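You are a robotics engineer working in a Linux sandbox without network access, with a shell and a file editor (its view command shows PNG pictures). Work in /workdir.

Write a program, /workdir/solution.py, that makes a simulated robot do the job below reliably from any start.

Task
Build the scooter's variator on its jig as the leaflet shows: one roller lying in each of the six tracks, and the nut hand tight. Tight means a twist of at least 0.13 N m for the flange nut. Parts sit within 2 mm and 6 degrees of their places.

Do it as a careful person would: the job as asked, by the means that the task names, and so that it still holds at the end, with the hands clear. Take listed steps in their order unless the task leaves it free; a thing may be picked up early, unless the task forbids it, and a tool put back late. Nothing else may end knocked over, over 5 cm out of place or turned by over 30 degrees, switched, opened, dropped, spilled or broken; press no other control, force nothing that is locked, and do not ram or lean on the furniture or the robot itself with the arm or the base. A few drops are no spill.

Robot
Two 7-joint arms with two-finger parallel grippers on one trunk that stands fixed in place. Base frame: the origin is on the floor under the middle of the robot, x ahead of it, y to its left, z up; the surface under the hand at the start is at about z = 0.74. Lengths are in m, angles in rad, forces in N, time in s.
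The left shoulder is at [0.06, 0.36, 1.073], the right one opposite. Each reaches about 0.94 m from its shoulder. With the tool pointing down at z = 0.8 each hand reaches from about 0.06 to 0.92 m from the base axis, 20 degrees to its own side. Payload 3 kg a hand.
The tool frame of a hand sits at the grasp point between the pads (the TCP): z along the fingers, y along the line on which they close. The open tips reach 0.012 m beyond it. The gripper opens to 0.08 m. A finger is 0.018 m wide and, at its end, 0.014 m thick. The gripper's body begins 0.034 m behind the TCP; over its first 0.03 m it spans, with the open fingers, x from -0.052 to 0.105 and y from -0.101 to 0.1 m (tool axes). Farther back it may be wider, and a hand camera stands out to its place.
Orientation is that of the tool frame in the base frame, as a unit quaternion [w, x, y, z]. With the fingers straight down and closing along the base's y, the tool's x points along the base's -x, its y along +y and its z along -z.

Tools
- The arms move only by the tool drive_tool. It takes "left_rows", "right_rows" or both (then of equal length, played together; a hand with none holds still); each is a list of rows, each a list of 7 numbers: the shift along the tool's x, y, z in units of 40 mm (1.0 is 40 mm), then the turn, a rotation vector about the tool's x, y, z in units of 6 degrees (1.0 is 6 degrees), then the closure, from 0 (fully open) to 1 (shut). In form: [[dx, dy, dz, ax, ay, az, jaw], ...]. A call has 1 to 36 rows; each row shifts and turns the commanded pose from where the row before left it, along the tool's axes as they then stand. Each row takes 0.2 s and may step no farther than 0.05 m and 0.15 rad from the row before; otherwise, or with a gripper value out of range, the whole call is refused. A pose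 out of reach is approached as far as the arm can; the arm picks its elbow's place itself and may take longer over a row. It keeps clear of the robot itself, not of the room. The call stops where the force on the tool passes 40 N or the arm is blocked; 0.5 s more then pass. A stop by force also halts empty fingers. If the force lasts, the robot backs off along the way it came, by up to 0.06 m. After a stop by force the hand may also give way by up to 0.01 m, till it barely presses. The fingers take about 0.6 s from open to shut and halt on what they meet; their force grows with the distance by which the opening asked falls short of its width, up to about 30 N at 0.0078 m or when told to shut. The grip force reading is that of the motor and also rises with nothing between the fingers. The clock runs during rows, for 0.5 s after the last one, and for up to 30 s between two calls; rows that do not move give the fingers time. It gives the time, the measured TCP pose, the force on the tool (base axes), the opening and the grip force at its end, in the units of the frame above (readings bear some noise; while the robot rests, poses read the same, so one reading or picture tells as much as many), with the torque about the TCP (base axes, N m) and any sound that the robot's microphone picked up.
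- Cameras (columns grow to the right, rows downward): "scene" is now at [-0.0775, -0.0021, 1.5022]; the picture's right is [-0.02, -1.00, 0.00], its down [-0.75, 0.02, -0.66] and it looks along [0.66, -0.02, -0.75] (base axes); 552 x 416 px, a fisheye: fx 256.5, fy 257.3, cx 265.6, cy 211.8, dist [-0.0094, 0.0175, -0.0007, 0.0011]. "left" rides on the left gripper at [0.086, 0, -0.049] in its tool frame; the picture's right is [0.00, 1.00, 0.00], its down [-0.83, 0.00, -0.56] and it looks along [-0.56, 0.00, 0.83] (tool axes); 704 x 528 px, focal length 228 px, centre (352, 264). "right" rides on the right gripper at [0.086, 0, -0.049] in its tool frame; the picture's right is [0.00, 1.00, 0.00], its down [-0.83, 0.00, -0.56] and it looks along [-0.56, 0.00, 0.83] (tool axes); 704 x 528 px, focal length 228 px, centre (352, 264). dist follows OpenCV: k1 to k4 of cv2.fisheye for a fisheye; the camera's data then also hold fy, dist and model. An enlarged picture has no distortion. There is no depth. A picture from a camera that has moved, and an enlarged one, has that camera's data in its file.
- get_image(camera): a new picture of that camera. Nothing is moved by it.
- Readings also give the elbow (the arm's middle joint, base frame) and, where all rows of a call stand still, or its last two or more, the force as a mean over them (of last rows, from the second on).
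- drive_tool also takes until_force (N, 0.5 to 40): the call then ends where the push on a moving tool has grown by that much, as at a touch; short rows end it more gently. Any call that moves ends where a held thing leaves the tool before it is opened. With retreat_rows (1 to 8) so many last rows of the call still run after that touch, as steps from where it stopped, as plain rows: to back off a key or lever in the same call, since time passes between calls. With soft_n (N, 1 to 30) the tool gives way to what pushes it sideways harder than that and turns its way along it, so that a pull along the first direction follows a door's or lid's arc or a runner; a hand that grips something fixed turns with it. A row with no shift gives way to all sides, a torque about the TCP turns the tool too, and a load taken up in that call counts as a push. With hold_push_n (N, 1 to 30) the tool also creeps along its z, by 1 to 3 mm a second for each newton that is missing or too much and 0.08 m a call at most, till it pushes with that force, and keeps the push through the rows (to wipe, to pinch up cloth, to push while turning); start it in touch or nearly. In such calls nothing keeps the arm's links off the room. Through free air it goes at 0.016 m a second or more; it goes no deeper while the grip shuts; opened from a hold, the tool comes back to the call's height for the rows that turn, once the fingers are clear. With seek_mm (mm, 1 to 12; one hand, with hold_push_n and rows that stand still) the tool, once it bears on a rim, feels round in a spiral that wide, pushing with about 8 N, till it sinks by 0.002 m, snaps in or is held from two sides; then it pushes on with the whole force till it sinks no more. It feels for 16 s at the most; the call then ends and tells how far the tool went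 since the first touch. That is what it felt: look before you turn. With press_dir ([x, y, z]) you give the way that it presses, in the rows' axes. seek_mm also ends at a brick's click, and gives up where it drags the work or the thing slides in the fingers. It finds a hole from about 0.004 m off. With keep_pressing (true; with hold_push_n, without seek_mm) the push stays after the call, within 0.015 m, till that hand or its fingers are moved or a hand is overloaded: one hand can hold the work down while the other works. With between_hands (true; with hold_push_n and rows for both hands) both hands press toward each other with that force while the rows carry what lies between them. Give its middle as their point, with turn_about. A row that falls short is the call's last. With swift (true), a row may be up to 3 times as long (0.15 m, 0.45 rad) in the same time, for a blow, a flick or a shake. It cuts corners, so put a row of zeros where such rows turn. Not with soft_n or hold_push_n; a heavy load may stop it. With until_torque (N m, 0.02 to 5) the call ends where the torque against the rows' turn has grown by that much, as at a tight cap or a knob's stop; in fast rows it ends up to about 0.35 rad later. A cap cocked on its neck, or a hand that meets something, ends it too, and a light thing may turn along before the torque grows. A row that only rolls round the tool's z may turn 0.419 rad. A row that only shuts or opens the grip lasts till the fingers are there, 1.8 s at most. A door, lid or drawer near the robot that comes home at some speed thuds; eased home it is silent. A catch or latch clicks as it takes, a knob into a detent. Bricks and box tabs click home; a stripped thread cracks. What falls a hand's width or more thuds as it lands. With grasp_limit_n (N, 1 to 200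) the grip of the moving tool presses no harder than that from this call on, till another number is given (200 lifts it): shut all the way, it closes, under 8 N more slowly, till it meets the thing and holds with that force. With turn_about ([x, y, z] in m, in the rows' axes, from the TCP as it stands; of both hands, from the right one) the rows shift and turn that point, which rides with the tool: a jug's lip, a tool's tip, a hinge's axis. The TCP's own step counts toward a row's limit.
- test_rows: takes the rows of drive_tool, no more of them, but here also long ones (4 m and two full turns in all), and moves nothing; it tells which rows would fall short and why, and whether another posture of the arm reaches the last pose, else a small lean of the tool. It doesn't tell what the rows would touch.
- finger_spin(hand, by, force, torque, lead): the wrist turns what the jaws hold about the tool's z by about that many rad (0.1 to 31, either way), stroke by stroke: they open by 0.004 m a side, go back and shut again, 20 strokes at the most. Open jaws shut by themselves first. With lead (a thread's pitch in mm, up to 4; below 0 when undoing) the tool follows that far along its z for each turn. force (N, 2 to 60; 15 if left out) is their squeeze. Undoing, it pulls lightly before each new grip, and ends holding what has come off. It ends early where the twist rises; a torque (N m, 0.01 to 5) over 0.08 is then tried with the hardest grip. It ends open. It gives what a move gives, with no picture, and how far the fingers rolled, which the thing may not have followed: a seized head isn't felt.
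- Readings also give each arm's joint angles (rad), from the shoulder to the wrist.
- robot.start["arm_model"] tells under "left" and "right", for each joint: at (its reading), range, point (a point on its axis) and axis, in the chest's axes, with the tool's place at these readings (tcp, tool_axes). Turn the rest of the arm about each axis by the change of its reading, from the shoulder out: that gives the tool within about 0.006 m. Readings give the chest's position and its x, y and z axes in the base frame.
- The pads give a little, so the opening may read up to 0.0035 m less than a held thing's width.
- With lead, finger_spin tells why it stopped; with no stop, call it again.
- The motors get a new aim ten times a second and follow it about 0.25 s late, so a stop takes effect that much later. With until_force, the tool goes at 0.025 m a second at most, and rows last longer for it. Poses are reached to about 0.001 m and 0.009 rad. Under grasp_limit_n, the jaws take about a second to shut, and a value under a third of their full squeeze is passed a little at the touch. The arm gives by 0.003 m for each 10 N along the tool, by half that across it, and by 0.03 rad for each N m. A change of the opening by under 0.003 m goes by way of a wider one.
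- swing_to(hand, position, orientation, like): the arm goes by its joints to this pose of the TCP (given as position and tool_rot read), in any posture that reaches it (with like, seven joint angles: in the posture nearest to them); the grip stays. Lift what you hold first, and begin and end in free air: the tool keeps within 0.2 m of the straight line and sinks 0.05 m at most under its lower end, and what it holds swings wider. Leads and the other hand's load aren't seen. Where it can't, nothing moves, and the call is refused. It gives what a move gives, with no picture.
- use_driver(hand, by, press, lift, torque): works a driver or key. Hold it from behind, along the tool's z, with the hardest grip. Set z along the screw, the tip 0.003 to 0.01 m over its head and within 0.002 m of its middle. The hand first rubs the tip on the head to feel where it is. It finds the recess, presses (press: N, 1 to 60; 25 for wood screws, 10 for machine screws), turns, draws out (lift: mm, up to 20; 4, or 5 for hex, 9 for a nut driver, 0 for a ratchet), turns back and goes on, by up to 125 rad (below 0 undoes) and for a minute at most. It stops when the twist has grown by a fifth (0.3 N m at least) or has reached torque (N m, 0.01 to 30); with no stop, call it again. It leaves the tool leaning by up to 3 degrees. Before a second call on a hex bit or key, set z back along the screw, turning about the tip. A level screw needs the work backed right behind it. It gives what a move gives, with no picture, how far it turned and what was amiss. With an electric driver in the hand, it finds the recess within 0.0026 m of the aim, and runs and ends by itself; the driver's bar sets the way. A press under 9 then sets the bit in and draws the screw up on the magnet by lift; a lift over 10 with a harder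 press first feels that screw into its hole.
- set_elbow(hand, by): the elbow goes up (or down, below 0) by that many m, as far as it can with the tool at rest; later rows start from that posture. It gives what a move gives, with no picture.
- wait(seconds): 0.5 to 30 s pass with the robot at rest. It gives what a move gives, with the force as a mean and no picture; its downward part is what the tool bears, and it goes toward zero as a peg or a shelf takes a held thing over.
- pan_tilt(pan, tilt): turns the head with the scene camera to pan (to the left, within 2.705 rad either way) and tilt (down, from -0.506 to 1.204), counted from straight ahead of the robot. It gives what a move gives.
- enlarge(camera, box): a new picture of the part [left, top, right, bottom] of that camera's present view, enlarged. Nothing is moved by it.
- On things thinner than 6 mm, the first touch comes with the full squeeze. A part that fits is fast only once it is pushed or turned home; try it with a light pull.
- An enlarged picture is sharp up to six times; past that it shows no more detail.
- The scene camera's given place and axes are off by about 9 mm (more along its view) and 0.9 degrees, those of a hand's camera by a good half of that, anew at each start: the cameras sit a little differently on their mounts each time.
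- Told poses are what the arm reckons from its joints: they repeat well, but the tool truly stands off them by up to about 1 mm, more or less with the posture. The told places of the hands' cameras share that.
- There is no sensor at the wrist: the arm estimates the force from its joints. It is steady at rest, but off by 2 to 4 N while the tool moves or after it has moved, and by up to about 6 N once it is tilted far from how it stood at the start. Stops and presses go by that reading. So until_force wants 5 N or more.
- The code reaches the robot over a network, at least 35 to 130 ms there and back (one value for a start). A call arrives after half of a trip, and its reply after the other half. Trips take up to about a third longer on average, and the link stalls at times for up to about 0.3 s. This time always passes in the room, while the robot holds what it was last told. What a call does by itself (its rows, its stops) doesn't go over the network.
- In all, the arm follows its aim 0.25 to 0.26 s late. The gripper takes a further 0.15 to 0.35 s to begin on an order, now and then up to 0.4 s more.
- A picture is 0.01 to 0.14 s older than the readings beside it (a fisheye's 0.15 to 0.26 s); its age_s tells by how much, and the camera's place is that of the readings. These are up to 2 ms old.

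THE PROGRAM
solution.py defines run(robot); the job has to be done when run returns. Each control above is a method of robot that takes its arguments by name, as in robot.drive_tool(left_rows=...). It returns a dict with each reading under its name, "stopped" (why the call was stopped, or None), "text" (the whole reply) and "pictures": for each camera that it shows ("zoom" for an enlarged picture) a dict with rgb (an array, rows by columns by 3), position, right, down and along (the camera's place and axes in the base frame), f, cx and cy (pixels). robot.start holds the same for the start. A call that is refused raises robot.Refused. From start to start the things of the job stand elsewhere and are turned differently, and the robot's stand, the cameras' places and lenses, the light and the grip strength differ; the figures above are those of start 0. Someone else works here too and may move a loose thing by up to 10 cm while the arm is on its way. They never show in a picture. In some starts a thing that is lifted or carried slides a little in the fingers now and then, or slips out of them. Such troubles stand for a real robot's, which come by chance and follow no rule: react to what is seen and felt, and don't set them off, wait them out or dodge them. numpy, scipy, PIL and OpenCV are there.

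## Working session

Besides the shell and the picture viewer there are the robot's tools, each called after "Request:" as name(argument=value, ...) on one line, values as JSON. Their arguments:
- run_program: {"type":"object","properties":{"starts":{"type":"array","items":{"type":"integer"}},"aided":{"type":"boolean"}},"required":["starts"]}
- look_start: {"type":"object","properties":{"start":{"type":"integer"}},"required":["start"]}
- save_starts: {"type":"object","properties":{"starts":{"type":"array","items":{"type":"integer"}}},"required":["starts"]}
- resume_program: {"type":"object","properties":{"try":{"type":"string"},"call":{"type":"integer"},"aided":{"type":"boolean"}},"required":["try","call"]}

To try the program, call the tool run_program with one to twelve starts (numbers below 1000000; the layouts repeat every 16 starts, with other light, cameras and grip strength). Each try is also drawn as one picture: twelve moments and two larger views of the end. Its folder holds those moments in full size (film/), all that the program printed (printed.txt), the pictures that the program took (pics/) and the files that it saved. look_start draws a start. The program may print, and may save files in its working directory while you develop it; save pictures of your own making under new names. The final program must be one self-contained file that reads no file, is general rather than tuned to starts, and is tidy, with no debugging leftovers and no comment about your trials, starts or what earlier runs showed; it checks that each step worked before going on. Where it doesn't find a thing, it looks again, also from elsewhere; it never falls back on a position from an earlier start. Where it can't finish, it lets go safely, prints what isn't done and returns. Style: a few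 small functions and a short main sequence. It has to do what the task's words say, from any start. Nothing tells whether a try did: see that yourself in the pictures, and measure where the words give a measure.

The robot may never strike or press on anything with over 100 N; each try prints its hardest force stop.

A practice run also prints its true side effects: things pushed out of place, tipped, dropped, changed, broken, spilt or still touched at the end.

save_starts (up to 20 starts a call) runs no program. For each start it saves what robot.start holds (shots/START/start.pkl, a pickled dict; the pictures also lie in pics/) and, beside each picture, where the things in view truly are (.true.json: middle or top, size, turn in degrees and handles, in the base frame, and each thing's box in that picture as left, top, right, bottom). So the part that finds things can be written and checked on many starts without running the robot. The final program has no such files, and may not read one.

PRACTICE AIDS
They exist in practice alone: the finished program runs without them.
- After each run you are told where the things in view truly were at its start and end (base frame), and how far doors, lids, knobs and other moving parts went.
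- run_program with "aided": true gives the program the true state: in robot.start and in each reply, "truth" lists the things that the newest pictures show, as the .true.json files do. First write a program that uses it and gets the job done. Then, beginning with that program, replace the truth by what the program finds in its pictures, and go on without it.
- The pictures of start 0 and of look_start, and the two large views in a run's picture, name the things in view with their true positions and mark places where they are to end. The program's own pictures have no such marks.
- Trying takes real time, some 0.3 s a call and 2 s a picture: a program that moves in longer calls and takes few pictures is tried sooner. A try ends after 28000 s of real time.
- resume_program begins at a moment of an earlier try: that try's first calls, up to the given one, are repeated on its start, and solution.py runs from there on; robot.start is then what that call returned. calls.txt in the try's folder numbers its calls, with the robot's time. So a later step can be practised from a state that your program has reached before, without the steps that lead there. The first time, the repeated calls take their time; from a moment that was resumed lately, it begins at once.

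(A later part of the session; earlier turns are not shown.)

Request:
run_program(starts=[32,39,47,40,41,44])

```text
start 32: the program ran to its end; ended at 714 s after 401 calls; force stops 0; side effects: none; picture: runs/018_start32/film.png
truly, at the start (base frame, m): dark shim middle [0.554, 0.353, 0.763], turned -86.0 degrees; steel sleeve middle [0.658, 0.434, 0.754], turned 30.0 degrees; sliding sheave middle [0.656, 0.33, 0.771], turned -86.0 degrees; ramp plate middle [0.661, 0.195, 0.77], turned -86.0 degrees; bright washer middle [0.563, 0.224, 0.763], turned -86.0 degrees; roller weight middle [0.511, -0.388, 0.748], turned 154.0 degrees; roller weight middle [0.524, -0.195, 0.748], turned -29.0 degrees; roller weight middle [0.606, -0.306, 0.76], turned 102.0 degrees; roller weight middle [0.739, -0.196, 0.76], turned 149.0 degrees; roller weight middle [0.52, -0.35, 0.748], turned 170.0 degrees; roller weight middle [0.706, -0.304, 0.76], turned 156.0 degrees; guide bush middle [0.564, -0.299, 0.759], turned 157.0 degrees; guide bush middle [0.671, -0.122, 0.747], turned -77.0 degrees; guide bush middle [0.551, -0.096, 0.747], turned 28.0 degrees; flange nut middle [0.614, 0.061, 0.747], turned -14.0 degrees; sheave board middle [0.621, 0.257, 0.753], turned -86.0 degrees
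truly, at the end (base frame, m): dark shim middle [0.715, -0.011, 0.788], turned 153.0 degrees; steel sleeve middle [0.715, -0.01, 0.803], turned 34.0 degrees; sliding sheave middle [0.716, -0.01, 0.808], turned -87.0 degrees; ramp plate middle [0.711, -0.011, 0.823], turned -87.0 degrees; bright washer middle [0.563, 0.224, 0.763], turned -86.0 degrees; roller weight middle [0.696, 0.0, 0.807], turned -28.0 degrees; roller weight middle [0.698, -0.022, 0.807], turned 33.0 degrees; roller weight middle [0.734, 0.002, 0.807], turned 34.0 degrees; roller weight middle [0.717, -0.031, 0.807], turned 95.0 degrees; guide bush middle [0.575, -0.04, 0.747], turned 170.0 degrees; guide bush middle [0.733, -0.037, 0.822], turned -79.0 degrees; guide bush middle [0.683, -0.011, 0.822], turned 70.0 degrees; flange nut middle [0.614, 0.061, 0.747], turned -14.0 degrees; roller board middle [0.64, -0.285, 0.749], turned -90.0 degrees; sheave board middle [0.621, 0.258, 0.753], turned -86.0 degrees
sim 714 real 1193 cpu 85 nudge-shim [304 Setback: something is in the way of the fingers at the track.] stage-roller [417 Setback: the fingers missed the roller.] nudge-bush [625 Setback: the guide bush does not go down.] [642 Setback: there is no way to take hold of the guide bush.] [653 Setback: there is no way to take hold of the guide bush.] [664 Setback: there is no way to take hold of the guide bush.] [675 Setback: there is no way to take hold of the guide bush.] [686 Setback: there is no way to take hold of the guide bush.] [696 Setback: there is no way to take hold of the guide bush.] [707 Setback: there is no way to take hold of the guide bush.] [707 Not done: the nut is not tight; parts not built in: guide bush (1), bright washer (1), flange nut (1).]

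start 39: the program ran to its end; ended at 475 s after 228 calls; force stops 0; side effects: none; picture: runs/018_start39/film.png
truly, at the start (base frame, m): dark shim middle [0.53, 0.415, 0.763], turned -90.0 degrees; steel sleeve middle [0.508, 0.024, 0.754], turned 41.0 degrees; sliding sheave middle [0.63, 0.385, 0.772], turned -90.0 degrees; ramp plate middle [0.626, 0.25, 0.771], turned -90.0 degrees; bright washer middle [0.53, 0.285, 0.763], turned -90.0 degrees; roller weight middle [0.457, 0.07, 0.748], turned -174.0 degrees; roller weight middle [0.475, -0.25, 0.748], turned -59.0 degrees; roller weight middle [0.467, -0.331, 0.748], turned 45.0 degrees; roller weight middle [0.573, -0.326, 0.76], turned -2.0 degrees; roller weight middle [0.67, -0.22, 0.76], turned 1.0 degrees; roller weight middle [0.547, -0.397, 0.748], turned -51.0 degrees; guide bush middle [0.456, -0.179, 0.747], turned 26.0 degrees; guide bush middle [0.62, -0.099, 0.759], turned -14.0 degrees; guide bush middle [0.539, -0.372, 0.759], turned -80.0 degrees; flange nut middle [0.457, 0.305, 0.747], turned -20.0 degrees; roller board middle [0.59, -0.235, 0.749], turned -90.0 degrees
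truly, at the end (base frame, m): dark shim middle [0.665, 0.04, 0.788], turned -115.0 degrees; steel sleeve middle [0.665, 0.04, 0.803], turned 32.0 degrees; sliding sheave middle [0.666, 0.039, 0.808], turned -88.0 degrees; ramp plate middle [0.626, 0.25, 0.771], turned -90.0 degrees; bright washer middle [0.53, 0.285, 0.763], turned -90.0 degrees; roller weight middle [0.648, 0.028, 0.807], turned -148.0 degrees; roller weight middle [0.475, -0.25, 0.748], turned -59.0 degrees; roller weight middle [0.664, 0.062, 0.811], turned 106.0 degrees; roller weight middle [0.684, 0.051, 0.807], turned 32.0 degrees; roller weight middle [0.67, -0.22, 0.76], turned 1.0 degrees; roller weight middle [0.667, 0.018, 0.807], turned 91.0 degrees; guide bush middle [0.456, -0.179, 0.747], turned 26.0 degrees; guide bush middle [0.62, -0.099, 0.759], turned -14.0 degrees; guide bush middle [0.539, -0.372, 0.759], turned -80.0 degrees; flange nut middle [0.457, 0.305, 0.747], turned -20.0 degrees; sheave board middle [0.59, 0.315, 0.753], turned -90.0 degrees
sim 475 real 672 cpu 45 [295 Setback: the roller does not sit in its place.] [319 Setback: there is no way to take hold of the roller.] [344 Setback: there is no way to take hold of the roller.] [368 Setback: there is no way to take hold of the roller.] [392 Setback: there is no way to take hold of the roller.] [417 Setback: there is no way to take hold of the roller.] [441 Setback: there is no way to take hold of the roller.] [466 Setback: there is no way to take hold of the roller.] [466 Not done: the nut is not tight; parts not built in: roller (3), ramp plate (1), guide bush (3), bright washer ]

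start 47: the program ran to its end; ended at 520 s after 206 calls; force stops 1, the hardest at 40 N; side effects: none; picture: runs/018_start47/film.png
truly, at the start (base frame, m): dark shim middle [0.63, 0.365, 0.763], turned -90.0 degrees; steel sleeve middle [0.557, 0.416, 0.754], turned 13.0 degrees; sliding sheave middle [0.73, 0.335, 0.772], turned -90.0 degrees; ramp plate middle [0.726, 0.2, 0.771], turned -90.0 degrees; bright washer middle [0.63, 0.235, 0.763], turned -90.0 degrees; roller weight middle [0.554, -0.278, 0.748], turned 117.0 degrees; roller weight middle [0.709, -0.15, 0.76], turned -168.0 degrees; roller weight middle [0.817, -0.174, 0.748], turned 162.0 degrees; roller weight middle [0.655, 0.051, 0.748], turned 167.0 degrees; roller weight middle [0.737, -0.396, 0.76], turned 67.0 degrees; roller weight middle [0.661, -0.323, 0.76], turned 167.0 degrees; guide bush middle [0.595, -0.333, 0.759], turned 144.0 degrees; guide bush middle [0.551, -0.328, 0.747], turned -20.0 degrees; guide bush middle [0.644, -0.223, 0.759], turned 7.0 degrees; flange nut middle [0.618, 0.105, 0.747], turned -76.0 degrees; sheave board middle [0.69, 0.265, 0.753], turned -90.0 degrees
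truly, at the end (base frame, m): dark shim middle [0.765, -0.01, 0.788], turned 79.0 degrees; steel sleeve middle [0.765, -0.01, 0.803], turned 179.0 degrees; sliding sheave middle [0.766, -0.009, 0.808], turned 149.0 degrees; ramp plate middle [0.726, 0.2, 0.771], turned -90.0 degrees; bright washer middle [0.63, 0.235, 0.763], turned -90.0 degrees; roller weight middle [0.554, -0.278, 0.748], turned 117.0 degrees; roller weight middle [0.747, -0.021, 0.811], turned -154.0 degrees; roller weight middle [0.817, -0.174, 0.748], turned 162.0 degrees; roller weight middle [0.655, 0.051, 0.748], turned 167.0 degrees; roller weight middle [0.737, -0.396, 0.76], turned 67.0 degrees; roller weight middle [0.624, -0.04, 0.748], turned -134.0 degrees; guide bush middle [0.595, -0.333, 0.759], turned 144.0 degrees; guide bush middle [0.551, -0.328, 0.747], turned -20.0 degrees; guide bush middle [0.644, -0.223, 0.759], turned 7.0 degrees; flange nut middle [0.618, 0.105, 0.747], turned -76.0 degrees; roller board middle [0.69, -0.285, 0.749], turned -90.0 degrees
sim 520 real 750 cpu 112 [225 Setback: the roller does not sit in its place.] [246 Setback: there is no way to take hold of the roller.] [294 Setback: something is in the way of the fingers at the track.] stage-roller [347 Setback: something is in the way of the fingers at the roller.] stage-roller [393 Setback: something is in the way of the fingers at the roller.] stage-roller [443 Setback: the fingers missed the roller.] [446 Setback: the right hand was stopped: out of reach.] stage-roller [486 Setback: the fingers missed the roller.] [489 Setback: the right hand was stopped: out of reach.] [511 Setback: there is no way to take hold of the roller.] [511 Not done: the nut is not tight; parts not built in: roller (6),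 ramp plate (1), guide bush (3), bright washer ]

start 40: the program ran to its end; ended at 639 s after 287 calls; force stops 0; side effects: none; picture: runs/018_start40/film.png
truly, at the start (base frame, m): dark shim middle [0.569, 0.307, 0.763], turned -93.0 degrees; steel sleeve middle [0.51, -0.064, 0.754], turned 24.0 degrees; sliding sheave middle [0.668, 0.272, 0.771], turned -93.0 degrees; ramp plate middle [0.657, 0.137, 0.77], turned -93.0 degrees; bright washer middle [0.563, 0.177, 0.763], turned -93.0 degrees; roller weight middle [0.651, -0.416, 0.76], turned -115.0 degrees; roller weight middle [0.549, -0.403, 0.76], turned -123.0 degrees; roller weight middle [0.504, -0.436, 0.748], turned -179.0 degrees; roller weight middle [0.597, -0.247, 0.76], turned 0.0 degrees; roller weight middle [0.77, -0.274, 0.748], turned -116.0 degrees; roller weight middle [0.613, -0.563, 0.748], turned -90.0 degrees; guide bush middle [0.572, -0.495, 0.759], turned -114.0 degrees; guide bush middle [0.667, -0.554, 0.747], turned 18.0 degrees; guide bush middle [0.517, -0.286, 0.747], turned 88.0 degrees; flange nut middle [0.572, -0.2, 0.747], turned -100.0 degrees; roller board middle [0.64, -0.385, 0.749], turned -90.0 degrees
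truly, at the end (base frame, m): dark shim middle [0.715, -0.11, 0.788], turned 98.0 degrees; steel sleeve middle [0.715, -0.11, 0.803], turned 0.0 degrees; sliding sheave middle [0.715, -0.11, 0.808], turned 149.0 degrees; ramp plate middle [0.657, 0.137, 0.77], turned -93.0 degrees; bright washer middle [0.563, 0.177, 0.763], turned -93.0 degrees; roller weight middle [0.651, -0.416, 0.76], turned -115.0 degrees; roller weight middle [0.734, -0.1, 0.807], turned -151.0 degrees; roller weight middle [0.716, -0.088, 0.807], turned -91.0 degrees; roller weight middle [0.716, -0.131, 0.807], turned 90.0 degrees; roller weight middle [0.737, -0.122, 0.811], turned 133.0 degrees; roller weight middle [0.697, -0.121, 0.807], turned 29.0 degrees; guide bush middle [0.572, -0.495, 0.759], turned -114.0 degrees; guide bush middle [0.667, -0.554, 0.747], turned 18.0 degrees; guide bush middle [0.517, -0.286, 0.747], turned 88.0 degrees; flange nut middle [0.572, -0.2, 0.747], turned -100.0 degrees; roller board middle [0.64, -0.385, 0.749], turned -90.0 degrees
sim 639 real 888 cpu 73 [252 Setback: the right hand was stopped: stopped in row 3 (right hand): the held thing left the tool; the commande] [331 Setback: something is in the way of the fingers at the track.] stage-roller [455 Setback: the roller does not sit in its place.] [480 Setback: there is no way to take hold of the roller.] [504 Setback: there is no way to take hold of the roller.] [529 Setback: there is no way to take hold of the roller.] [554 Setback: there is no way to take hold of the roller.] [579 Setback: there is no way to take hold of the roller.] [605 Setback: there is no way to take hold of the roller.] [630 Setback: there is no way to take hold of the roller.] [630 Not done: the nut is not tight; parts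 not built in: roller (2), ramp plate (1), guide bush (3), bright washer ]

start 41: the program ran to its end; ended at 773 s after 307 calls; force stops 0; side effects: va boss is still touched; picture: runs/018_start41/film.png
truly, at the start (base frame, m): dark shim middle [0.696, 0.377, 0.763], turned -91.0 degrees; steel sleeve middle [0.811, 0.291, 0.766], turned -14.0 degrees; sliding sheave middle [0.764, 0.463, 0.759], turned 168.0 degrees; ramp plate middle [0.79, 0.211, 0.77], turned -91.0 degrees; bright washer middle [0.695, 0.247, 0.763], turned -91.0 degrees; roller weight middle [0.871, -0.151, 0.76], turned -124.0 degrees; roller weight middle [0.714, -0.111, 0.748], turned 179.0 degrees; roller weight middle [0.842, -0.254, 0.76], turned -47.0 degrees; roller weight middle [0.831, -0.423, 0.76], turned -175.0 degrees; roller weight middle [0.764, -0.184, 0.76], turned -179.0 degrees; roller weight middle [0.647, -0.234, 0.748], turned 146.0 degrees; guide bush middle [0.738, -0.402, 0.759], turned -119.0 degrees; guide bush middle [0.648, -0.415, 0.747], turned 137.0 degrees; guide bush middle [0.763, -0.088, 0.747], turned 56.0 degrees; flange nut middle [0.69, 0.024, 0.747], turned 156.0 degrees; roller board middle [0.79, -0.285, 0.749], turned -90.0 degrees
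truly, at the end (base frame, m): dark shim middle [0.865, -0.01, 0.788], turned 130.0 degrees; steel sleeve middle [0.4, 0.478, 0.986], turned -109.0 degrees; sliding sheave middle [0.764, 0.463, 0.759], turned 168.0 degrees; ramp plate middle [0.79, 0.211, 0.77], turned -91.0 degrees; bright washer middle [0.695, 0.247, 0.763], turned -91.0 degrees; roller weight middle [0.871, -0.151, 0.76], turned -124.0 degrees; roller weight middle [0.714, -0.111, 0.748], turned 179.0 degrees; roller weight middle [0.842, -0.254, 0.76], turned -47.0 degrees; roller weight middle [0.831, -0.423, 0.76], turned -175.0 degrees; roller weight middle [0.764, -0.184, 0.76], turned -179.0 degrees; roller weight middle [0.647, -0.234, 0.748], turned 146.0 degrees; guide bush middle [0.738, -0.402, 0.759], turned -119.0 degrees; guide bush middle [0.648, -0.415, 0.747], turned 137.0 degrees; guide bush middle [0.763, -0.088, 0.747], turned 56.0 degrees; flange nut middle [0.69, 0.024, 0.747], turned 156.0 degrees
sim 773 real 968 cpu 112 stage-sleeve [210 Setback: the steel sleeve could not be brought into a good grip.] stage-sleeve [290 Setback: the fingers missed the steel sleeve.] stage-sleeve [402 Setback: the steel sleeve could not be brought into a good grip.] stage-sleeve stage-sleeve stage-sleeve [504 Setback: the steel sleeve could not be brought into a good grip.] stage-sleeve stage-sleeve stage-sleeve [597 Setback: the steel sleeve could not be brought into a good grip.] stage-sleeve stage-sleeve stage-sleeve [711 Setback: the steel sleeve could not be brought into a good grip.] [763 Setback: the left hand was stopped: out of reach.] [765 Setback: the left hand was stopped: out of reach.] [765 Not done: the nut is not tight; parts not built in: steel sleeve (1), sliding sheave (1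), roller (6), ramp pla]

start 44: the program ran to its end; ended at 272 s after 134 calls; force stops 0; side effects: none; picture: runs/018_start44/film.png
truly, at the start (base frame, m): dark shim middle [0.68, 0.215, 0.763], turned -90.0 degrees; steel sleeve middle [0.782, 0.269, 0.754], turned -88.0 degrees; sliding sheave middle [0.78, 0.185, 0.772], turned -90.0 degrees; ramp plate middle [0.776, 0.05, 0.771], turned -90.0 degrees; bright washer middle [0.68, 0.085, 0.763], turned -90.0 degrees; roller weight middle [0.731, -0.482, 0.76], turned 103.0 degrees; roller weight middle [0.668, -0.206, 0.748], turned 142.0 degrees; roller weight middle [0.723, -0.4, 0.76], turned -105.0 degrees; roller weight middle [0.632, -0.377, 0.76], turned 99.0 degrees; roller weight middle [0.714, -0.292, 0.76], turned -40.0 degrees; roller weight middle [0.636, -0.545, 0.76], turned 136.0 degrees; guide bush middle [0.702, -0.167, 0.747], turned 65.0 degrees; guide bush middle [0.788, -0.421, 0.759], turned -25.0 degrees; guide bush middle [0.75, -0.446, 0.759], turned 78.0 degrees; flange nut middle [0.611, 0.166, 0.747], turned -61.0 degrees; roller board middle [0.716, -0.431, 0.749], turned -92.0 degrees
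truly, at the end (base frame, m): dark shim middle [0.815, -0.16, 0.788], turned -169.0 degrees; steel sleeve middle [0.803, 0.276, 0.75], turned -73.0 degrees; sliding sheave middle [0.78, 0.185, 0.772], turned -90.0 degrees; ramp plate middle [0.776, 0.05, 0.771], turned -90.0 degrees; bright washer middle [0.68, 0.085, 0.763], turned -90.0 degrees; roller weight middle [0.731, -0.482, 0.76], turned 103.0 degrees; roller weight middle [0.668, -0.206, 0.748], turned 142.0 degrees; roller weight middle [0.723, -0.4, 0.76], turned -105.0 degrees; roller weight middle [0.632, -0.377, 0.76], turned 99.0 degrees; roller weight middle [0.714, -0.292, 0.76], turned -40.0 degrees; roller weight middle [0.636, -0.545, 0.76], turned 136.0 degrees; guide bush middle [0.702, -0.167, 0.747], turned 65.0 degrees; guide bush middle [0.788, -0.421, 0.759], turned -25.0 degrees; guide bush middle [0.75, -0.446, 0.759], turned 78.0 degrees; flange nut middle [0.611, 0.166, 0.747], turned -61.0 degrees; roller board middle [0.716, -0.431, 0.749], turned -92.0 degrees
sim 272 real 358 cpu 19 nudge-shim stage-sleeve [148 Setback: the steel sleeve has slipped out of the fingers.] [163 Setback: there is no way to take hold of the steel sleeve.] [180 Setback: there is no way to take hold of the steel sleeve.] [197 Setback: there is no way to take hold of the steel sleeve.] [214 Setback: there is no way to take hold of the steel sleeve.] [232 Setback: there is no way to take hold of the steel sleeve.] [249 Setback: there is no way to take hold of the steel sleeve.] [267 Setback: there is no way to take hold of the steel sleeve.] [267 Not done: the nut is not tight; parts not built in: steel sleeve (1), sliding sheave (1), roller (6), ramp pla]
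```

```bash
cd /workdir && grep -n "PICK\|PRINT\|CHECK\|CHOOSE\|LOWERED\|TURNED" runs/018_start32/log.txt | cut -c1-260
```

```text
93:  90.9 c57   CHOOSE cpu 0.11 ('left', np.float64(0.8), array([553.48, 353.98, 763.09]), False)
97:  95.7 c59   PICK dark shim left cost 0.83 w 27 lean 10 tip 10 -> lean 10 tip 10 goal [714.73  -9.54 812.  ] ax[0. 0. 1.] yaw -132.8 held [0.26 0.   6.02] gz 73.0
114: 114.7 c71   LOWERED [-0.68 -0.73  0.  ]
120: 122.4 c75   CHECK dark shim True missing 0 [([-0.1, -0.4, 47.9], 1.0)] strays []
121: 122.4 c75   CHOOSE cpu 0.09 ('left', np.float64(0.5), array([656.97, 434.56, 753.66]), False)
125: 126.9 c77   PICK steel sleeve left cost 0.52 w 20 lean 0 tip -0 -> lean 0 tip -0 goal [714.73  -9.54 796.  ] ax[0. 0. 1.] yaw -42.8 held [ 0.   0.  12.5] gz 70.0
136: 142.8 c85   LOWERED [0. 0. 0.]
142: 147.6 c89   CHECK steel sleeve True missing 0 [([-0.1, 0.3, 63.0], 1.0)] strays []
143: 147.6 c89   CHOOSE cpu 0.02 ('left', np.float64(3.0), array([655.3 , 330.3 , 764.64]), False)
147: 151.1 c91   PICK sliding sheave left cost 2.99 w 27 lean 0 tip 0 -> lean 0 tip -0 goal [714.73  -9.54 792.  ] ax[0. 0. 1.] yaw -57.8 held [ 0.   0.  18.2] gz 65.0
158: 165.5 c99   LOWERED [0. 0. 0.]
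164: 170.2 c103  CHECK sliding sheave True missing 0 [([0.0, 0.2, 62.3], 1.0)] strays []
166: 170.2 c103  CHOOSE cpu 3.07 ('right', np.float64(3.7), array([ 605.85, -305.66,  759.96]), False)
171: 185.0 c106  PICK roller right cost 3.43 w 13 lean 2 tip -0 -> lean 0 tip 0 goal [699.18 -26.63 814.36] ax[-0.53  0.85 -0.  ] yaw -148.2 held [ 7.   0.  14.5] gz 74.4
194: 213.2 c119  CHECK roller True missing 5 [([-17.5, -11.7, 67.4], 1.0)] strays []
196: 213.2 c119  CHOOSE cpu 1.75 ('right', np.float64(3.7), array([ 511.15, -388.31,  747.99]), False)
200: 222.6 c121  PICK roller right cost 3.74 w 13 lean 15 tip 15 -> lean 0 tip 0 goal [720.54  13.2  814.35] ax[-1.   -0.04  0.  ] yaw -87.8 held [-7.   0.  14.5] gz 74.3
228: 245.4 c134  CHECK roller True missing 4 [([-1.4, 21.5, 66.9], 1.0), ([-17.6, -11.6, 67.0], 1.0)] strays []
230: 245.4 c134  CHOOSE cpu 0.70 ('right', np.float64(4.0), array([ 520.21, -349.4 ,  747.98]), False)
234: 253.4 c136  PICK roller right cost 3.93 w 13 lean 15 tip 15 -> lean 0 tip -0 goal [731.58 -25.42 814.21] ax[ 0.46  0.89 -0.  ] yaw 152.3 held [-7.   0.  14.5] gz 74.2
267: 277.4 c149  CHECK roller True missing 3 [([-1.9, 21.1, 67.0], 1.0), ([-17.5, -12.3, 67.3], 1.0), ([19.2, -9.2, 67.4], 1.0)] strays []
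269: 277.4 c149  CHOOSE cpu 0.49 ('left', np.float64(4.2), array([ 523.89, -195.44,  748.07]), False)
274: 290.9 c152  PICK roller left cost 3.95 w 13 lean 0 tip -0 -> lean 0 tip -0 goal [709.49 -32.39 814.41] ax[1.   0.06 0.  ] yaw 93.3 held [-7.   0.  14.5] gz 74.4
287: 303.6 c161  PRINT Setback: something is in the way of the fingers at the track.
318: 328.0 c172  CHECK roller False missing 3 [([-2.3, 21.8, 67.3], 1.0), ([-17.9, -11.6, 67.5], 1.0), ([18.7, -8.6, 67.5], 1.0)] strays []
320: 328.0 c172  CHOOSE cpu 1.06 ('left', np.float64(3.4), array([574.74, -10.08, 748.  ]), False)
325: 340.4 c175  PICK roller left cost 3.12 w 13 lean 2 tip -0 -> lean 0 tip -0 goal [691.32  -4.71 814.5 ] ax[ 0.45  0.89 -0.  ] yaw 153.3 held [ 7.   0.  14.5] gz 74.5
363: 360.6 c188  CHECK roller True missing 2 [([-1.9, 21.2, 67.2], 1.0), ([-18.9, 10.2, 67.0], 1.0), ([-17.7, -12.0, 67.3], 1.0), ([19.0, -9.2, 67.4], 1.0)] strays []
365: 360.6 c188  CHOOSE cpu 0.15 ('right', np.float64(5.4), array([ 738.79, -195.16,  759.94]), False)
370: 374.4 c191  PICK roller right cost 4.64 w 13 lean 15 tip 15 -> lean 0 tip -0 goal [736.94  -2.86 814.26] ax[-0.54  0.84  0.  ] yaw -147.1 held [-7.   0.  14.5] gz 74.3
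413: 398.3 c204  CHECK roller True missing 1 [([-0.8, 20.8, 67.2], 1.0), ([-19.5, 8.7, 66.8], 1.0), ([-17.7, -12.4, 67.3], 1.0), ([19.0, -9.5, 67.4], 1.0), ([19.5, 13.3, 67.2], 1.0)] strays []
415: 398.3 c204  CHOOSE cpu 4.22 ('right', np.float64(10.7), array([ 705.53, -303.83,  759.81]), True)
419: 410.4 c206  PICK roller right cost 4.11 w 13 lean 15 tip -15 -> lean 0 tip -0 goal [577.93  -0.71 748.5 ] ax[-0.5   0.87  0.  ] yaw -150.0 held [-4.5  0.  14. ] gz 8.5
424: 417.0 c210  PRINT Setback: the fingers missed the roller.
461: 430.0 c218  CHECK roller False missing 1 [([-1.8, 21.1, 67.2], 1.0), ([-19.3, 8.9, 66.8], 1.0), ([-17.5, -12.2, 67.3], 1.0), ([19.2, -9.3, 67.3], 1.0), ([17.5, 12.0, 67.3], 1.0)] strays []
463: 430.0 c218  CHOOSE cpu 0.24 ('right', np.float64(6.1), array([ 652.31, -325.64,  759.96]), False)
467: 441.3 c221  PICK roller right cost 6.55 w 13 lean 30 tip 30 -> lean 0 tip 0 goal [722.49 -31.66 814.33] ax[-1.   -0.06  0.  ] yaw -86.8 held [ 7.   0.  14.5] gz 74.3
515: 467.0 c235  CHECK roller True missing 0 [([-0.7, 21.0, 66.9], 1.0), ([-19.3, 8.4, 66.8], 1.0), ([-17.1, -12.7, 67.2], 1.0), ([1.1, -21.6, 66.9], 1.0), ([19.2, -10.1, 66.9], 1.0), ([17.5, 12.1, 67.1], 1.0)] strays []
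516: 467.0 c235  CHOOSE cpu 0.05 ('left', np.float64(2.0), array([665.13, 195.67, 769.07]), False)
521: 477.1 c238  PICK ramp plate left cost 1.67 w 25.60 lean 0 tip 0 -> lean 0 tip -0 goal [714.73  -9.54 818.  ] ax[0. 0. 1.] yaw -55.9 held [ 0.    0.   10.65] gz 84.4
532: 489.0 c246  LOWERED [0. 0. 0.]
539: 494.7 c250  CHECK ramp plate True missing 0 [([0.0, -0.4, 82.8], 1.0)] strays []
541: 494.7 c250  CHOOSE cpu 3.71 ('left', np.float64(1.2), array([550.81, -95.84, 747.65]), False)
545: 504.3 c252  PICK guide bush left cost 1.17 w 15.50 lean 0 tip 0 -> lean 0 tip -0 goal [682.26 -12.26 814.08] ax[0. 0. 1.] yaw -26.2 held [ 0.  0. 12.] gz 81.6
568: 523.6 c268  LOWERED [-0.9   0.44  0.  ]
571: 525.7 c270  LOWERED [0. 0. 0.]
581: 530.3 c274  CHECK guide bush True missing 2 [([-33.1, -1.8, 83.5], 1.0)] strays []
583: 530.3 c274  CHOOSE cpu 1.03 ('right', np.float64(1.3), array([ 670.82, -121.4 ,  747.6 ]), False)
588: 542.6 c277  PICK guide bush right cost 1.24 w 15.50 lean 0 tip 0 -> lean 0 tip 0 goal [733.82 -36.63 814.12] ax[0. 0. 1.] yaw 94.7 held [ 0.  0. 12.] gz 81.6
599: 554.1 c285  LOWERED [0. 0. 0.]
602: 556.3 c287  LOWERED [0. 0. 0.]
611: 562.9 c291  CHECK guide bush True missing 1 [([-33.0, -2.2, 83.6], 1.0), ([18.1, -26.8, 83.2], 1.0)] strays []
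613: 562.9 c291  CHOOSE cpu 0.35 ('right', np.float64(2.6), array([ 563.62, -299.06,  759.63]), False)
617: 568.5 c293  PICK guide bush right cost 2.57 w 15.50 lean 0 tip -0 -> lean 0 tip -0 goal [728.8   20.66 814.16] ax[-0.  0.  1.] yaw 35.5 held [ 0.  0. 12.] gz 81.7
628: 581.3 c301  LOWERED [0. 0. 0.]
707: 625.3 c353  PRINT Setback: the guide bush does not go down.
730: 641.9 c364  CHECK guide bush False missing 1 [([-32.7, -0.2, 83.5], 1.0), ([17.2, -27.0, 83.2], 1.0)] strays [('guide bush', [715.5, -9.2, 826.0])]
731: 641.9 c364  CHOOSE cpu 0.40 None
732: 641.9 c364  PRINT Setback: there is no way to take hold of the guide bush.
748: 652.6 c370  CHECK guide bush False missing 1 [([-32.5, -0.4, 83.5], 1.0), ([17.4, -27.3, 83.1], 1.0)] strays [('guide bush', [715.7, -9.5, 826.0])]
749: 652.6 c370  CHOOSE cpu 0.49 None
750: 652.6 c370  PRINT Setback: there is no way to take hold of the guide bush.
766: 663.7 c376  CHECK guide bush False missing 1 [([-32.5, 3.5, 83.3], 1.0), ([13.9, -29.0, 82.9], 1.0)] strays [('guide bush', [715.4, -9.5, 825.8])]
767: 663.7 c376  CHOOSE cpu 0.42 None
768: 663.7 c376  PRINT Setback: there is no way to take hold of the guide bush.
784: 674.8 c382  CHECK guide bush False missing 1 [([-32.6, -0.6, 83.2], 1.0), ([17.3, -27.4, 82.9], 1.0)] strays [('guide bush', [715.6, -9.7, 825.8])]
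785: 674.8 c382  CHOOSE cpu 0.42 None
786: 674.8 c382  PRINT Setback: there is no way to take hold of the guide bush.
802: 685.5 c388  CHECK guide bush False missing 1 [([-32.6, -0.3, 83.3], 1.0), ([17.4, -27.1, 83.0], 1.0)] strays [('guide bush', [715.5, -9.3, 825.9])]
803: 685.5 c388  CHOOSE cpu 0.47 None
804: 685.5 c388  PRINT Setback: there is no way to take hold of the guide bush.
820: 696.5 c394  CHECK guide bush False missing 1 [([-32.5, -0.5, 83.5], 1.0), ([17.4, -27.3, 83.2], 1.0)] strays [('guide bush', [715.6, -9.6, 826.2])]
821: 696.5 c394  CHOOSE cpu 0.54 None
822: 696.5 c394  PRINT Setback: there is no way to take hold of the guide bush.
838: 706.8 c400  CHECK guide bush False missing 1 [([-32.8, -0.4, 83.5], 1.0), ([17.1, -27.2, 83.1], 1.0)] strays [('guide bush', [715.4, -9.4, 826.1])]
839: 706.8 c400  CHOOSE cpu 0.43 None
840: 706.8 c400  PRINT Setback: there is no way to take hold of the guide bush.
841: 706.8 c400  PRINT Not done: the nut is not tight; parts not built in: guide bush (1), bright washer (1), flange nut (1).
```

```bash
cd /workdir && sed -n '166,194p;274,300p' runs/018_start32/log.txt | cut -c1-230; echo; sed -n '545,580p;617,660p' runs/018_start32/log.txt | cut -c1-230
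```

```text
 170.2 c103  CHOOSE cpu 3.07 ('right', np.float64(3.7), array([ 605.85, -305.66,  759.96]), False)
 180.4 c104      l travel<park<inspect 22 [ 399.9  479.4 1000.9] err [-0.06 -0.62  0.88] 0.3 gap 44.6 F [ 0.8 -1.6  1.3] Mz -0.10 st 0.71  
 185.0 c105      r travel<inspect<fetch 16 [ 608.  -309.4  832.7] err [ 0.32  0.86 -0.24] 0.2 gap 19.6 F [-0.3  0.   0.2] Mz 0.06 st 0.35  
 185.0 c106    look 42 right inspect [ 605.85 -305.66  759.96] 33.00
 185.0 c106  inspect roller 0.67 [ 599.23 -306.4   760.34] ax[ 0.98  0.18 -0.04] yaw -169.6 moved [-0.23  0.44  0.12]
 185.0 c106  PICK roller right cost 3.43 w 13 lean 2 tip -0 -> lean 0 tip 0 goal [699.18 -26.63 814.36] ax[-0.53  0.85 -0.  ] yaw -148.2 held [ 7.   0.  14.5] gz 74.4
 193.8 c107      r travel<pick<pick 35 [ 606.4 -298.3  810.2] err [ 0.13 -0.31  0.66] 0.3 gap 19.6 F [ 0.  -0.1  1.2] Mz 0.02 st 0.00  
 196.0 c108      r feel<pick<pick 8 [ 605.4 -298.8  774.8] err [ 0.48 -0.56  0.23] 0.3 gap 19.6 F [0.1 0.3 0.9] Mz 0.04 st 0.14  
 197.2 c109      r set_gap<pick<pick 1 [ 605.4 -298.8  774.8] err [ 0.48 -0.56  0.23] 0.3 gap 11.7 F [ 0.1 -1.4  1. ] Mz 0.08 st 0.14  
 198.6 c110      r move<pick<pick 4 [ 606.2 -298.4  794.5] err [ 0.51 -0.3  -0.05] 0.3 gap 11.7 F [ 0.3 -0.2 -0.4] Mz -0.09 st 0.06  
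 202.8 c111      r travel<carry<lay_roller 18 [701.5 -17.9 847.1] err [ 0.33 -0.16  0.  ] 0.2 gap 11.7 F [ 0.4 -0.1 -0.3] Mz -0.08 st 0.00  
 202.8 c112    look 43 right regard [696.08 -21.28 832.37] 16.40
 202.8 c112    fit regard 43 roller 0.64 [699.9  -26.85 832.3 ] ax[-0.52  0.85 -0.02] yaw -148.4
 202.8 c112    held True [ 6.04 -0.23 14.93] change [-0.32 -0.23  0.18] [ 0.93 -0.01  0.35]
 202.8 c113    look 44 right lay_roller [714.73  -9.54 812.  ] 52
 202.8 c113    fit refit 44 sliding sheave 0.76 [715.08  -9.17 789.09] ax[0. 0. 1.] yaw 62.3
 204.0 c114      r move<lay_roller<build_in 2 [701.4 -18.1 843.1] err [ 0.16 -0.22  0.08] 0.2 gap 11.7 F [ 0.9 -0.2  0.9] Mz -0.03 st 0.00  
 206.0 c115      r feel<lay_roller<build_in 7 [701.6 -18.2 828.9] err [ 0.36 -0.32  0.88] 0.2 gap 11.7 F [1.  0.2 1.1] Mz 0.06 st 0.00  
 207.2 c116      r set_gap<let_go<lay_roller 1 [701.3 -18.1 828.5] err [ 0.06 -0.22  0.48] 0.4 gap 15.7 F [ 0.  -0.9  0.2] Mz 0.14 st 0.00  
 208.8 c117      r move<let_go<lay_roller 5 [701.3 -17.9 873.5] err [ 0.06 -0.02  0.48] 0.3 gap 15.7 F [-0.2  0.1  0.7] Mz 0.00 st 0.00  
 213.2 c118      r travel<view_work<check_work 18 [686.8  39.5 897.8] err [ 0.27 -0.14  0.07] 0.3 gap 44.6 F [ 0.1 -0.2 -0.3] Mz 0.07 st 0.18  
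 213.2 c119    look 45 right view_work [714.73  -9.54 812.  ] 52
 213.2 c119    fit refit 45 sliding sheave 0.83 [714.92  -9.47 789.38] ax[0. 0. 1.] yaw 62.2
 213.2 c119    fit check_track 45 roller 0.61 [700.81 -26.74 807.55] ax[-0.54  0.84 -0.03] yaw -147.2
 213.2 c119    fit check_track 45 roller 0.32 [704.37 -17.27 810.84] ax[-0.84 -0.54 -0.01] yaw -57.5
 213.2 c119    fit check_track 45 roller 0.05 [702.72 -25.77 812.13] ax[-0.97  0.22  0.01] yaw -102.9
 213.2 c119    fit check_track 45 roller 0.10 [699.17 -28.04 812.01] ax[0.21 0.98 0.01] yaw 167.6
 213.2 c119    fit check_track 45 roller 0.21 [697.68 -20.27 820.1 ] ax[-0.01  0.03 -1.  ] yaw -148.0
 213.2 c119  CHECK roller True missing 5 [([-17.5, -11.7, 67.4], 1.0)] strays []
 290.9 c152  PICK roller left cost 3.95 w 13 lean 0 tip -0 -> lean 0 tip -0 goal [709.49 -32.39 814.41] ax[1.   0.06 0.  ] yaw 93.3 held [-7.   0.  14.5] gz 74.4
 292.5 c153      l travel<pick<pick 4 [ 518.2 -190.9  797.2] err [ 0.31  0.12 -0.65] 0.4 gap 19.6 F [1.9 0.  2.8] Mz -0.10 st 0.00  
 294.5 c154      l feel<pick<pick 7 [ 518.8 -190.8  762.6] err [ 0.96  0.32 -0.25] 0.1 gap 19.6 F [0.3 1.1 0.6] Mz -0.06 st 0.00  
 295.6 c155      l set_gap<pick<pick 1 [ 518.7 -190.7  762.3] err [ 0.86  0.42 -0.55] 0.1 gap 11.7 F [0.4 1.1 0.5] Mz -0.07 st 0.00  
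 297.0 c156      l move<pick<pick 4 [ 518.6 -190.9  782.4] err [ 0.73  0.16 -0.45] 0.1 gap 11.7 F [-0.4  1.5  0.6] Mz -0.04 st 0.00  
 301.0 c157      l travel<carry<lay_roller 17 [716.7 -25.5 846.2] err [ 1.14  0.05 -0.19] 0.3 gap 11.7 F [-0.9  0.7  3.4] Mz -0.13 st 0.25  
 301.0 c158    look 55 left regard [717.14 -32.   832.24] 16.40
 301.0 c158    fit regard 55 roller 0.43 [710.49 -30.79 832.87] ax[1.   0.07 0.  ] yaw 94.1
 301.0 c158    held True [-4.76 -0.07 13.32] change [ 1.69 -0.07 -0.63] [-0.09 -0.   -0.54]
 301.0 c159    look 56 left lay_roller [714.73  -9.54 812.  ] 52
 301.0 c159    fit refit 56 sliding sheave 0.79 [714.88 -10.09 789.48] ax[-0.  0.  1.] yaw 62.9
 302.3 c160      l move<lay_roller<build_in 2 [716.4 -27.4 841.7] err [ 0.54  0.28 -0.12] 0.2 gap 11.7 F [-0.3  0.3  2.6] Mz -0.07 st 0.27  
 303.6 c161      l feel<lay_roller<build_in 6 [716.8 -27.9 839.7] err [ 0.94 -0.22 12.88] 0.2 gap 11.7 F [-0.9  1.4  4.4] Mz -0.06 st 0.28 STOP stopped in row 4 (left hand): the force on the tool changed by as much as was asked; t
 303.6 c161  PRINT Setback: something is in the way of the fingers at the track.
 307.0 c162      l travel<carry<set_down 14 [570.6  -6.2 786.4] err [-0.81  0.41 -0.45] 0.5 gap 11.7 F [-0.1 -0.1  2.2] Mz -0.02 st 0.00  
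 307.0 c163    look 57 left regard [573.89  -9.58 773.03] 16.40
 307.0 c163    fit regard 57 roller 0.54 [570.9  -15.43 771.93] ax[ 0.71  0.71 -0.  ] yaw 135.0
 307.0 c163    held True [-6.74  0.22 14.43] change [-1.99  0.28  1.11] [ 0.36 -0.03 -0.23]
 309.1 c164      l feel<set_down<put_away 7 [570.3  -4.8 762.2] err [0.52 0.64 0.24] 0.3 gap 11.7 F [ 0.6 -1.4  0.9] Mz -0.06 st 0.00  
 310.3 c165      l set_gap<let_go<set_down 1 [570.3  -4.7 762.2] err [0.52 0.74 0.24] 0.3 gap 18.7 F [ 0.8 -1.1  0.8] Mz -0.06 st 0.00  
 311.9 c166      l move<let_go<set_down 5 [569.8  -4.5 806.9] err [ 0.02  0.94 -0.06] 0.3 gap 18.7 F [-0.2 -0.3  0.8] Mz -0.06 st 0.00  
 316.7 c167      l travel<park<scan 21 [ 400.2  480.5 1000.7] err [0.24 0.48 0.68] 0.2 gap 18.7 F [0.6 0.3 1.8] Mz -0.04 st 0.70  
 320.4 c168      r travel<scan<recover 14 [ 620.6 -195.2  975. ] err [ 0.3   0.56 -0.73] 0.3 gap 79.7 F [-0.9  0.2  0.4] Mz 0.06 st 0.00  
 320.4 c169    look 58 right scan [ 575.45 -195.97  740.  ] 125
 320.4 c170    look 59 right scan [ 725.45 -195.4   740.  ] 125
 320.4 c170  scan -185.90 cpu 1.64 [('bush', 0.78, 671, -121, 748), ('roller', 0.52, 739, -195, 760)]
 328.0 c171      r travel<view_work<check_work 24 [686.1  40.2 898. ] err [-0.43  0.56  0.27] 0.2 gap 44.6 F [-0.1 -0.1  0.1] Mz 0.00 st 0.18  

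 504.3 c252  PICK guide bush left cost 1.17 w 15.50 lean 0 tip 0 -> lean 0 tip -0 goal [682.26 -12.26 814.08] ax[0. 0. 1.] yaw -26.2 held [ 0.  0. 12.] gz 81.6
 506.4 c253      l travel<pick<pick 4 [550.4 -95.1 795.7] err [-0.06 -0.03  0.49] 0.2 gap 23.0 F [0.3 0.5 1.7] Mz -0.12 st 0.00  
 508.6 c254      l feel<pick<pick 8 [550.7 -94.9 760.6] err [0.26 0.18 0.39] 0.2 gap 23.0 F [-0.3 -1.2  3.3] Mz -0.06 st 0.00  
 509.7 c255      l set_gap<pick<pick 1 [550.7 -94.9 760.6] err [0.26 0.18 0.39] 0.2 gap 14.6 F [-0.4 -1.   3.1] Mz -0.06 st 0.00  
 511.1 c256      l move<pick<pick 4 [550.7 -95.  780.1] err [ 0.25  0.08 -0.11] 0.2 gap 14.6 F [-0.6 -0.7  0.6] Mz -0.08 st 0.00  
 514.1 c257      l travel<carry<plug_bush 12 [682.7 -12.2 851.8] err [0.5  0.   0.31] 0.3 gap 14.6 F [ 0.1 -1.8  2.4] Mz -0.04 st 0.00  
 514.1 c258    look 82 left regard [682.75 -12.28 839.39] 16.08
 514.1 c258    fit regard 82 guide bush 0.71 [683.08 -12.25 831.57] ax[-0.  0.  1.] yaw -26.5
 514.1 c258    held True [-0.3   0.17 12.71] change [-0.27  0.17  0.32] [-0.22  0.04  0.  ]
 515.3 c259      l move<lower<plug_bush 2 [682.7 -12.3 851.8] err [ 0.81 -0.11  0.22] 0.2 gap 14.6 F [-0.4 -1.5  1.6] Mz -0.04 st 0.00  
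 516.8 c260      l feel<lower<plug_bush 3 [682.3 -12.7 845.6] err [ 0.41 -0.51  4.29] 0.2 gap 14.6 F [ 0.3 -1.7  0.9] Mz -0.08 st 0.00 STOP stopped in row 3 (left hand): the force on the tool changed by as much as was asked; the c
 517.8 c261      l move<lower<plug_bush 2 [682.  -12.8 849.6] err [-0.3 -0.1  0. ] 0.0 gap 14.6 F [ 0.3 -1.8 -0.1] Mz -0.13 st 0.00  
 517.8 c262    look 83 left regard [682.35 -12.85 836.87] 16.08
 517.8 c262    fit regard 83 guide bush 0.71 [682.43 -12.86 829.33] ax[ 0. -0.  1.] yaw -26.0
 517.8 c262    held True [-0.37  0.18 12.75] change [-0.06  0.01  0.05] [-0.03  0.04 -0.05]
 518.9 c263      l move<lower<plug_bush 2 [682.2 -11.9 849.3] err [-0.52  0.7  -0.3 ] 0.2 gap 14.6 F [-0.2 -1.4  0.9] Mz -0.16 st 0.00  
 520.4 c264      l feel<lower<plug_bush 3 [682.8 -12.9 846. ] err [ 0.08 -0.3   4.65] 0.1 gap 14.6 F [-0.6 -2.1  0.7] Mz -0.13 st 0.00 STOP stopped in row 3 (left hand): the force on the tool changed by as much as was asked; the c
 521.3 c265      l move<lower<plug_bush 2 [682.3 -11.9 850.3] err [-0.5  1.   0.3] 0.2 gap 14.6 F [-0.3 -1.8 -0.3] Mz -0.17 st 0.00  
 521.3 c266    look 84 left regard [682.75 -12.03 837.53] 16.08
 521.3 c266    fit regard 84 guide bush 0.72 [682.74 -12.03 830.04] ax[-0.  0.  1.] yaw -26.3
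 521.3 c266    held True [-0.35  0.2  12.74] change [ 0.02  0.02 -0.01] [-0.01  0.04 -0.11]
 522.4 c267      l move<lower<plug_bush 2 [681.1 -11.6 850. ] err [ 0.17  0.13 -0.09] 0.1 gap 14.6 F [ 0.3 -1.6  0. ] Mz -0.20 st 0.00  
 523.6 c268      l feel<lower<plug_bush 3 [681.  -11.4 841. ] err [ 0.07  0.33 -0.34] 0.1 gap 14.6 F [ 0.4 -1.   0.4] Mz -0.16 st 0.00  
 523.6 c268  LOWERED [-0.9   0.44  0.  ]
 524.6 c269      l move<lower<plug_bush 2 [681.  -11.4 841.2] err [ 0.49  0.35 -0.14] 0.1 gap 14.6 F [ 0.  -1.   0.2] Mz -0.19 st 0.00  
 525.7 c270      l feel<lower<plug_bush 3 [681.2 -11.7 833.9] err [0.69 0.05 1.56] 0.1 gap 14.6 F [ 1.6 -0.8  2. ] Mz -0.14 st 0.00  
 525.7 c270  LOWERED [0. 0. 0.]
 526.9 c271      l set_gap<let_go<plug_bush 1 [681.1 -11.9 832.3] err [ 0.59 -0.15 -0.04] 0.1 gap 21.4 F [ 0.9 -0.4  0.1] Mz -0.08 st 0.00  
 528.5 c272      l move<let_go<plug_bush 5 [680.1 -11.9 877.7] err [-0.41 -0.15  0.36] 0.1 gap 21.4 F [ 2.4 -0.6  0.7] Mz -0.15 st 0.00  
 530.3 c273      l travel<view_work<check_work 4 [711.9  -3.2 899. ] err [-0.03  0.61 -0.05] 0.1 gap 44.5 F [ 0.2  0.2 -0.4] Mz -0.04 st 0.00  
 530.3 c274    look 85 left view_work [714.73  -9.54 812.  ] 52
 530.3 c274    fit refit 85 sliding sheave 0.82 [715.03  -9.55 789.27] ax[0. 0. 1.] yaw 64.7
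 530.3 c274    fit refit 85 ramp plate 0.69 [715.45  -9.6  816.3 ] ax[0. 0. 1.] yaw 65.3
 530.3 c274    fit check_seat 85 guide bush 0.13 [727.79  20.69 813.89] ax[ 0.01 -0.    1.  ] yaw 64.5
 530.3 c274    fit check_seat 85 guide bush 0.72 [681.59 -11.36 816.02] ax[0. 0. 1.] yaw 64.8
 530.3 c274    fit check_seat 85 guide bush 0.19 [732.07 -36.75 829.17] ax[0. 0. 1.] yaw 64.7
 568.5 c293  PICK guide bush right cost 2.57 w 15.50 lean 0 tip -0 -> lean 0 tip -0 goal [728.8   20.66 814.16] ax[-0.  0.  1.] yaw 35.5 held [ 0.  0. 12.] gz 81.7
 570.5 c294      r travel<pick<pick 4 [ 563.8 -299.1  806.4] err [ 0.15 -0.15 -0.67] 0.3 gap 22.9 F [-0.7  0.3  0.8] Mz 0.10 st 0.30  
 572.5 c295      r feel<pick<pick 7 [ 563.8 -298.5  771.4] err [ 0.15  0.44 -0.67] 0.3 gap 22.9 F [-0.1  0.5  1.4] Mz -0.03 st 0.46  
 573.6 c296      r set_gap<pick<pick 1 [ 563.8 -298.6  771.4] err [ 0.15  0.34 -0.67] 0.3 gap 14.4 F [-0.2  0.   2.1] Mz 0.06 st 0.46  
 575.0 c297      r move<pick<pick 4 [ 563.3 -299.1  790.9] err [-0.35 -0.15 -1.17] 0.3 gap 14.4 F [-0.4  0.2  0.1] Mz -0.12 st 0.37  
 579.0 c298      r travel<carry<plug_bush 17 [729.   21.1 850.5] err [-0.03  0.26  0.01] 0.3 gap 14.4 F [ 0.  -0.1  0.7] Mz 0.02 st 0.39  
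 579.0 c299    look 90 right regard [728.79  20.96 839.17] 16.08
 579.0 c299    fit regard 90 guide bush 0.68 [728.83  20.93 831.18] ax[-0. -0.  1.] yaw 35.6
 579.0 c299    held True [ 0.3  -0.04 11.83] change [ 0.   -0.04  0.49] [-0.07  0.09 -0.03]
 580.1 c300      r move<lower<plug_bush 2 [728.9  21.1 850.6] err [-0.08  0.22  0.11] 0.2 gap 14.4 F [-0.7  0.5  0.1] Mz 0.04 st 0.39  
 581.3 c301      r feel<lower<plug_bush 3 [728.8  20.8 840.4] err [-0.18 -0.08 -0.08] 0.2 gap 14.4 F [-0.9 -0.3  1. ] Mz 0.12 st 0.39  
 581.3 c301  LOWERED [0. 0. 0.]
 582.2 c302      r move<lower<plug_bush 2 [728.7  21.6 840.4] err [-0.06  0.39 -0.08] 0.2 gap 14.4 F [-0.7 -1.2  1.3] Mz -0.01 st 0.40  
 583.4 c303      r feel<lower<plug_bush 3 [728.7  21.5 835. ] err [-0.06  0.29  3.52] 0.2 gap 14.4 F [-1.  -2.7  6.9] Mz 0.07 st 0.40  
 584.4 c304      r move<lower<plug_bush 2 [728.8  21.3 838.3] err [ 0.04  0.09 -0.7 ] 0.2 gap 14.4 F [ 0.7 -0.4  0.2] Mz -0.06 st 0.40  
 584.4 c305    look 91 right regard [728.61  21.13 826.48] 16.08
 584.4 c305    fit regard 91 guide bush 0.71 [728.49  21.   819.07] ax[-0. -0.  1.] yaw 35.6
 584.4 c305    held True [ 0.47 -0.07 11.73] change [ 0.17 -0.02 -0.1 ] [ 0.    0.08 -0.04]
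 585.5 c306      r move<lower<plug_bush 2 [729.2  21.3 838.7] err [-0.49 -0.6  -0.09] 0.2 gap 14.4 F [-0.9 -2.  -0.4] Mz -0.06 st 0.41  
 586.8 c307      r feel<lower<plug_bush 2 [729.3  21.1 836.4] err [-0.39 -0.8   5.01] 0.2 gap 14.4 F [-1.  -0.5  1. ] Mz 0.01 st 0.41 STOP stopped in row 2 (right hand): the force on the tool changed by as much as was asked; the c
 587.8 c308      r move<lower<plug_bush 2 [729.2  21.6 838.9] err [-0.1  0.5 -1.5] 0.2 gap 14.4 F [-1.5 -1.8 -1.1] Mz -0.23 st 0.42  
 587.8 c309    look 92 right regard [728.88  21.28 827.17] 16.08
 587.8 c309    fit regard 92 guide bush 0.70 [728.88  21.26 819.68] ax[0. 0. 1.] yaw 35.7
 587.8 c309    held True [ 0.48 -0.07 11.73] change [ 0.01 -0.   -0.  ] [ 0.05  0.02 -0.06]
 588.8 c310      r move<lower<plug_bush 2 [728.3  22.  840.1] err [0.23 1.27 0.15] 0.3 gap 14.4 F [-0.5  0.1  1. ] Mz -0.03 st 0.41  
 590.0 c311      r feel<lower<plug_bush 3 [728.6  21.5 835.1] err [0.53 0.77 3.72] 0.3 gap 14.4 F [-1.2 -1.   6.6] Mz 0.22 st 0.40  
 591.0 c312      r move<lower<plug_bush 2 [728.5  21.4 839. ] err [ 0.43  0.67 -0.1 ] 0.3 gap 14.4 F [0.1 0.5 0.6] Mz -0.14 st 0.41  
 591.0 c313    look 93 right regard [728.18  21.03 827.28] 16.08
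 591.0 c313    fit regard 93 guide bush 0.71 [728.2   20.97 819.76] ax[-0.    0.01  1.  ] yaw 35.4
 591.0 c313    held True [ 0.46 -0.07 11.74] change [-0.02  0.    0.01] [-0.01  0.   -0.05]
 592.1 c314      r move<lower<plug_bush 2 [728.1  21.9 839.2] err [-0.19 -0.22  0.13] 0.3 gap 14.2 F [-0.2 -1.3  1. ] Mz -0.10 st 0.40  
 593.1 c315      r feel<lower<plug_bush 2 [728.3  21.8 835.2] err [ 0.01 -0.32  3.8 ] 0.3 gap 14.2 F [-3.  -3.1  6.9] Mz 0.07 st 0.40  
 594.0 c316      r move<lower<plug_bush 2 [727.9  22.3 838.2] err [-0.39  0.18 -1.  ] 0.5 gap 14.2 F [-1.6 -3.4  0.6] Mz -0.15 st 0.41  
 594.0 c317    look 94 right regard [727.58  21.91 826.47] 16.08
 594.0 c317    fit regard 94 guide bush 0.72 [727.64  21.86 818.94] ax[-0.    0.01  1.  ] yaw 35.5
 594.0 c317    held True [ 0.42 -0.08 11.77] change [-0.05 -0.01  0.03] [ 0.07 -0.03 -0.05]
 595.1 c318      r move<lower<plug_bush 2 [729.5  21.1 839.5] err [0.09 0.64 0.6 ] 0.3 gap 14.2 F [-1.2 -0.7  0.7] Mz -0.15 st 0.42  
 596.6 c319      r feel<lower<plug_bush 2 [730.   20.7 835.6] err [0.59 0.24 4.18] 0.2 gap 14.2 F [0.1 1.  2.4] Mz -0.02 st 0.42 STOP stopped in row 2 (right hand): the force on the tool changed by as much as was asked; the comman
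 597.6 c320      r move<lower<plug_bush 2 [729.7  20.8 838.5] err [-0.3  0.1 -1.1] 0.1 gap 14.2 F [-0.4  0.1  1.5] Mz -0.12 st 0.42  
 597.6 c321    look 95 right regard [729.42  20.52 826.74] 16.08
 597.6 c321    fit regard 95 guide bush 0.68 [729.34  20.5  819.28] ax[ 0. -0.  1.] yaw 35.6
 597.6 c321    held True [ 0.48 -0.07 11.73] change [ 0.06  0.01 -0.04] [-0.04  0.02 -0.14]
 598.6 c322      r move<lower<plug_bush 2 [728.   22.  838.6] err [-1.13 -0.79 -0.67] 0.3 gap 14.2 F [-0.5 -1.2 -0.8] Mz -0.06 st 0.38  
 599.8 c323      r feel<lower<plug_bush 2 [728.8  21.7 836.5] err [-0.33 -1.09  5.12] 0.3 gap 14.2 F [-1.5 -2.2  1.8] Mz -0.10 st 0.39 STOP stopped in row 2 (right hand): the force on the tool changed by as much as was asked; the 
```

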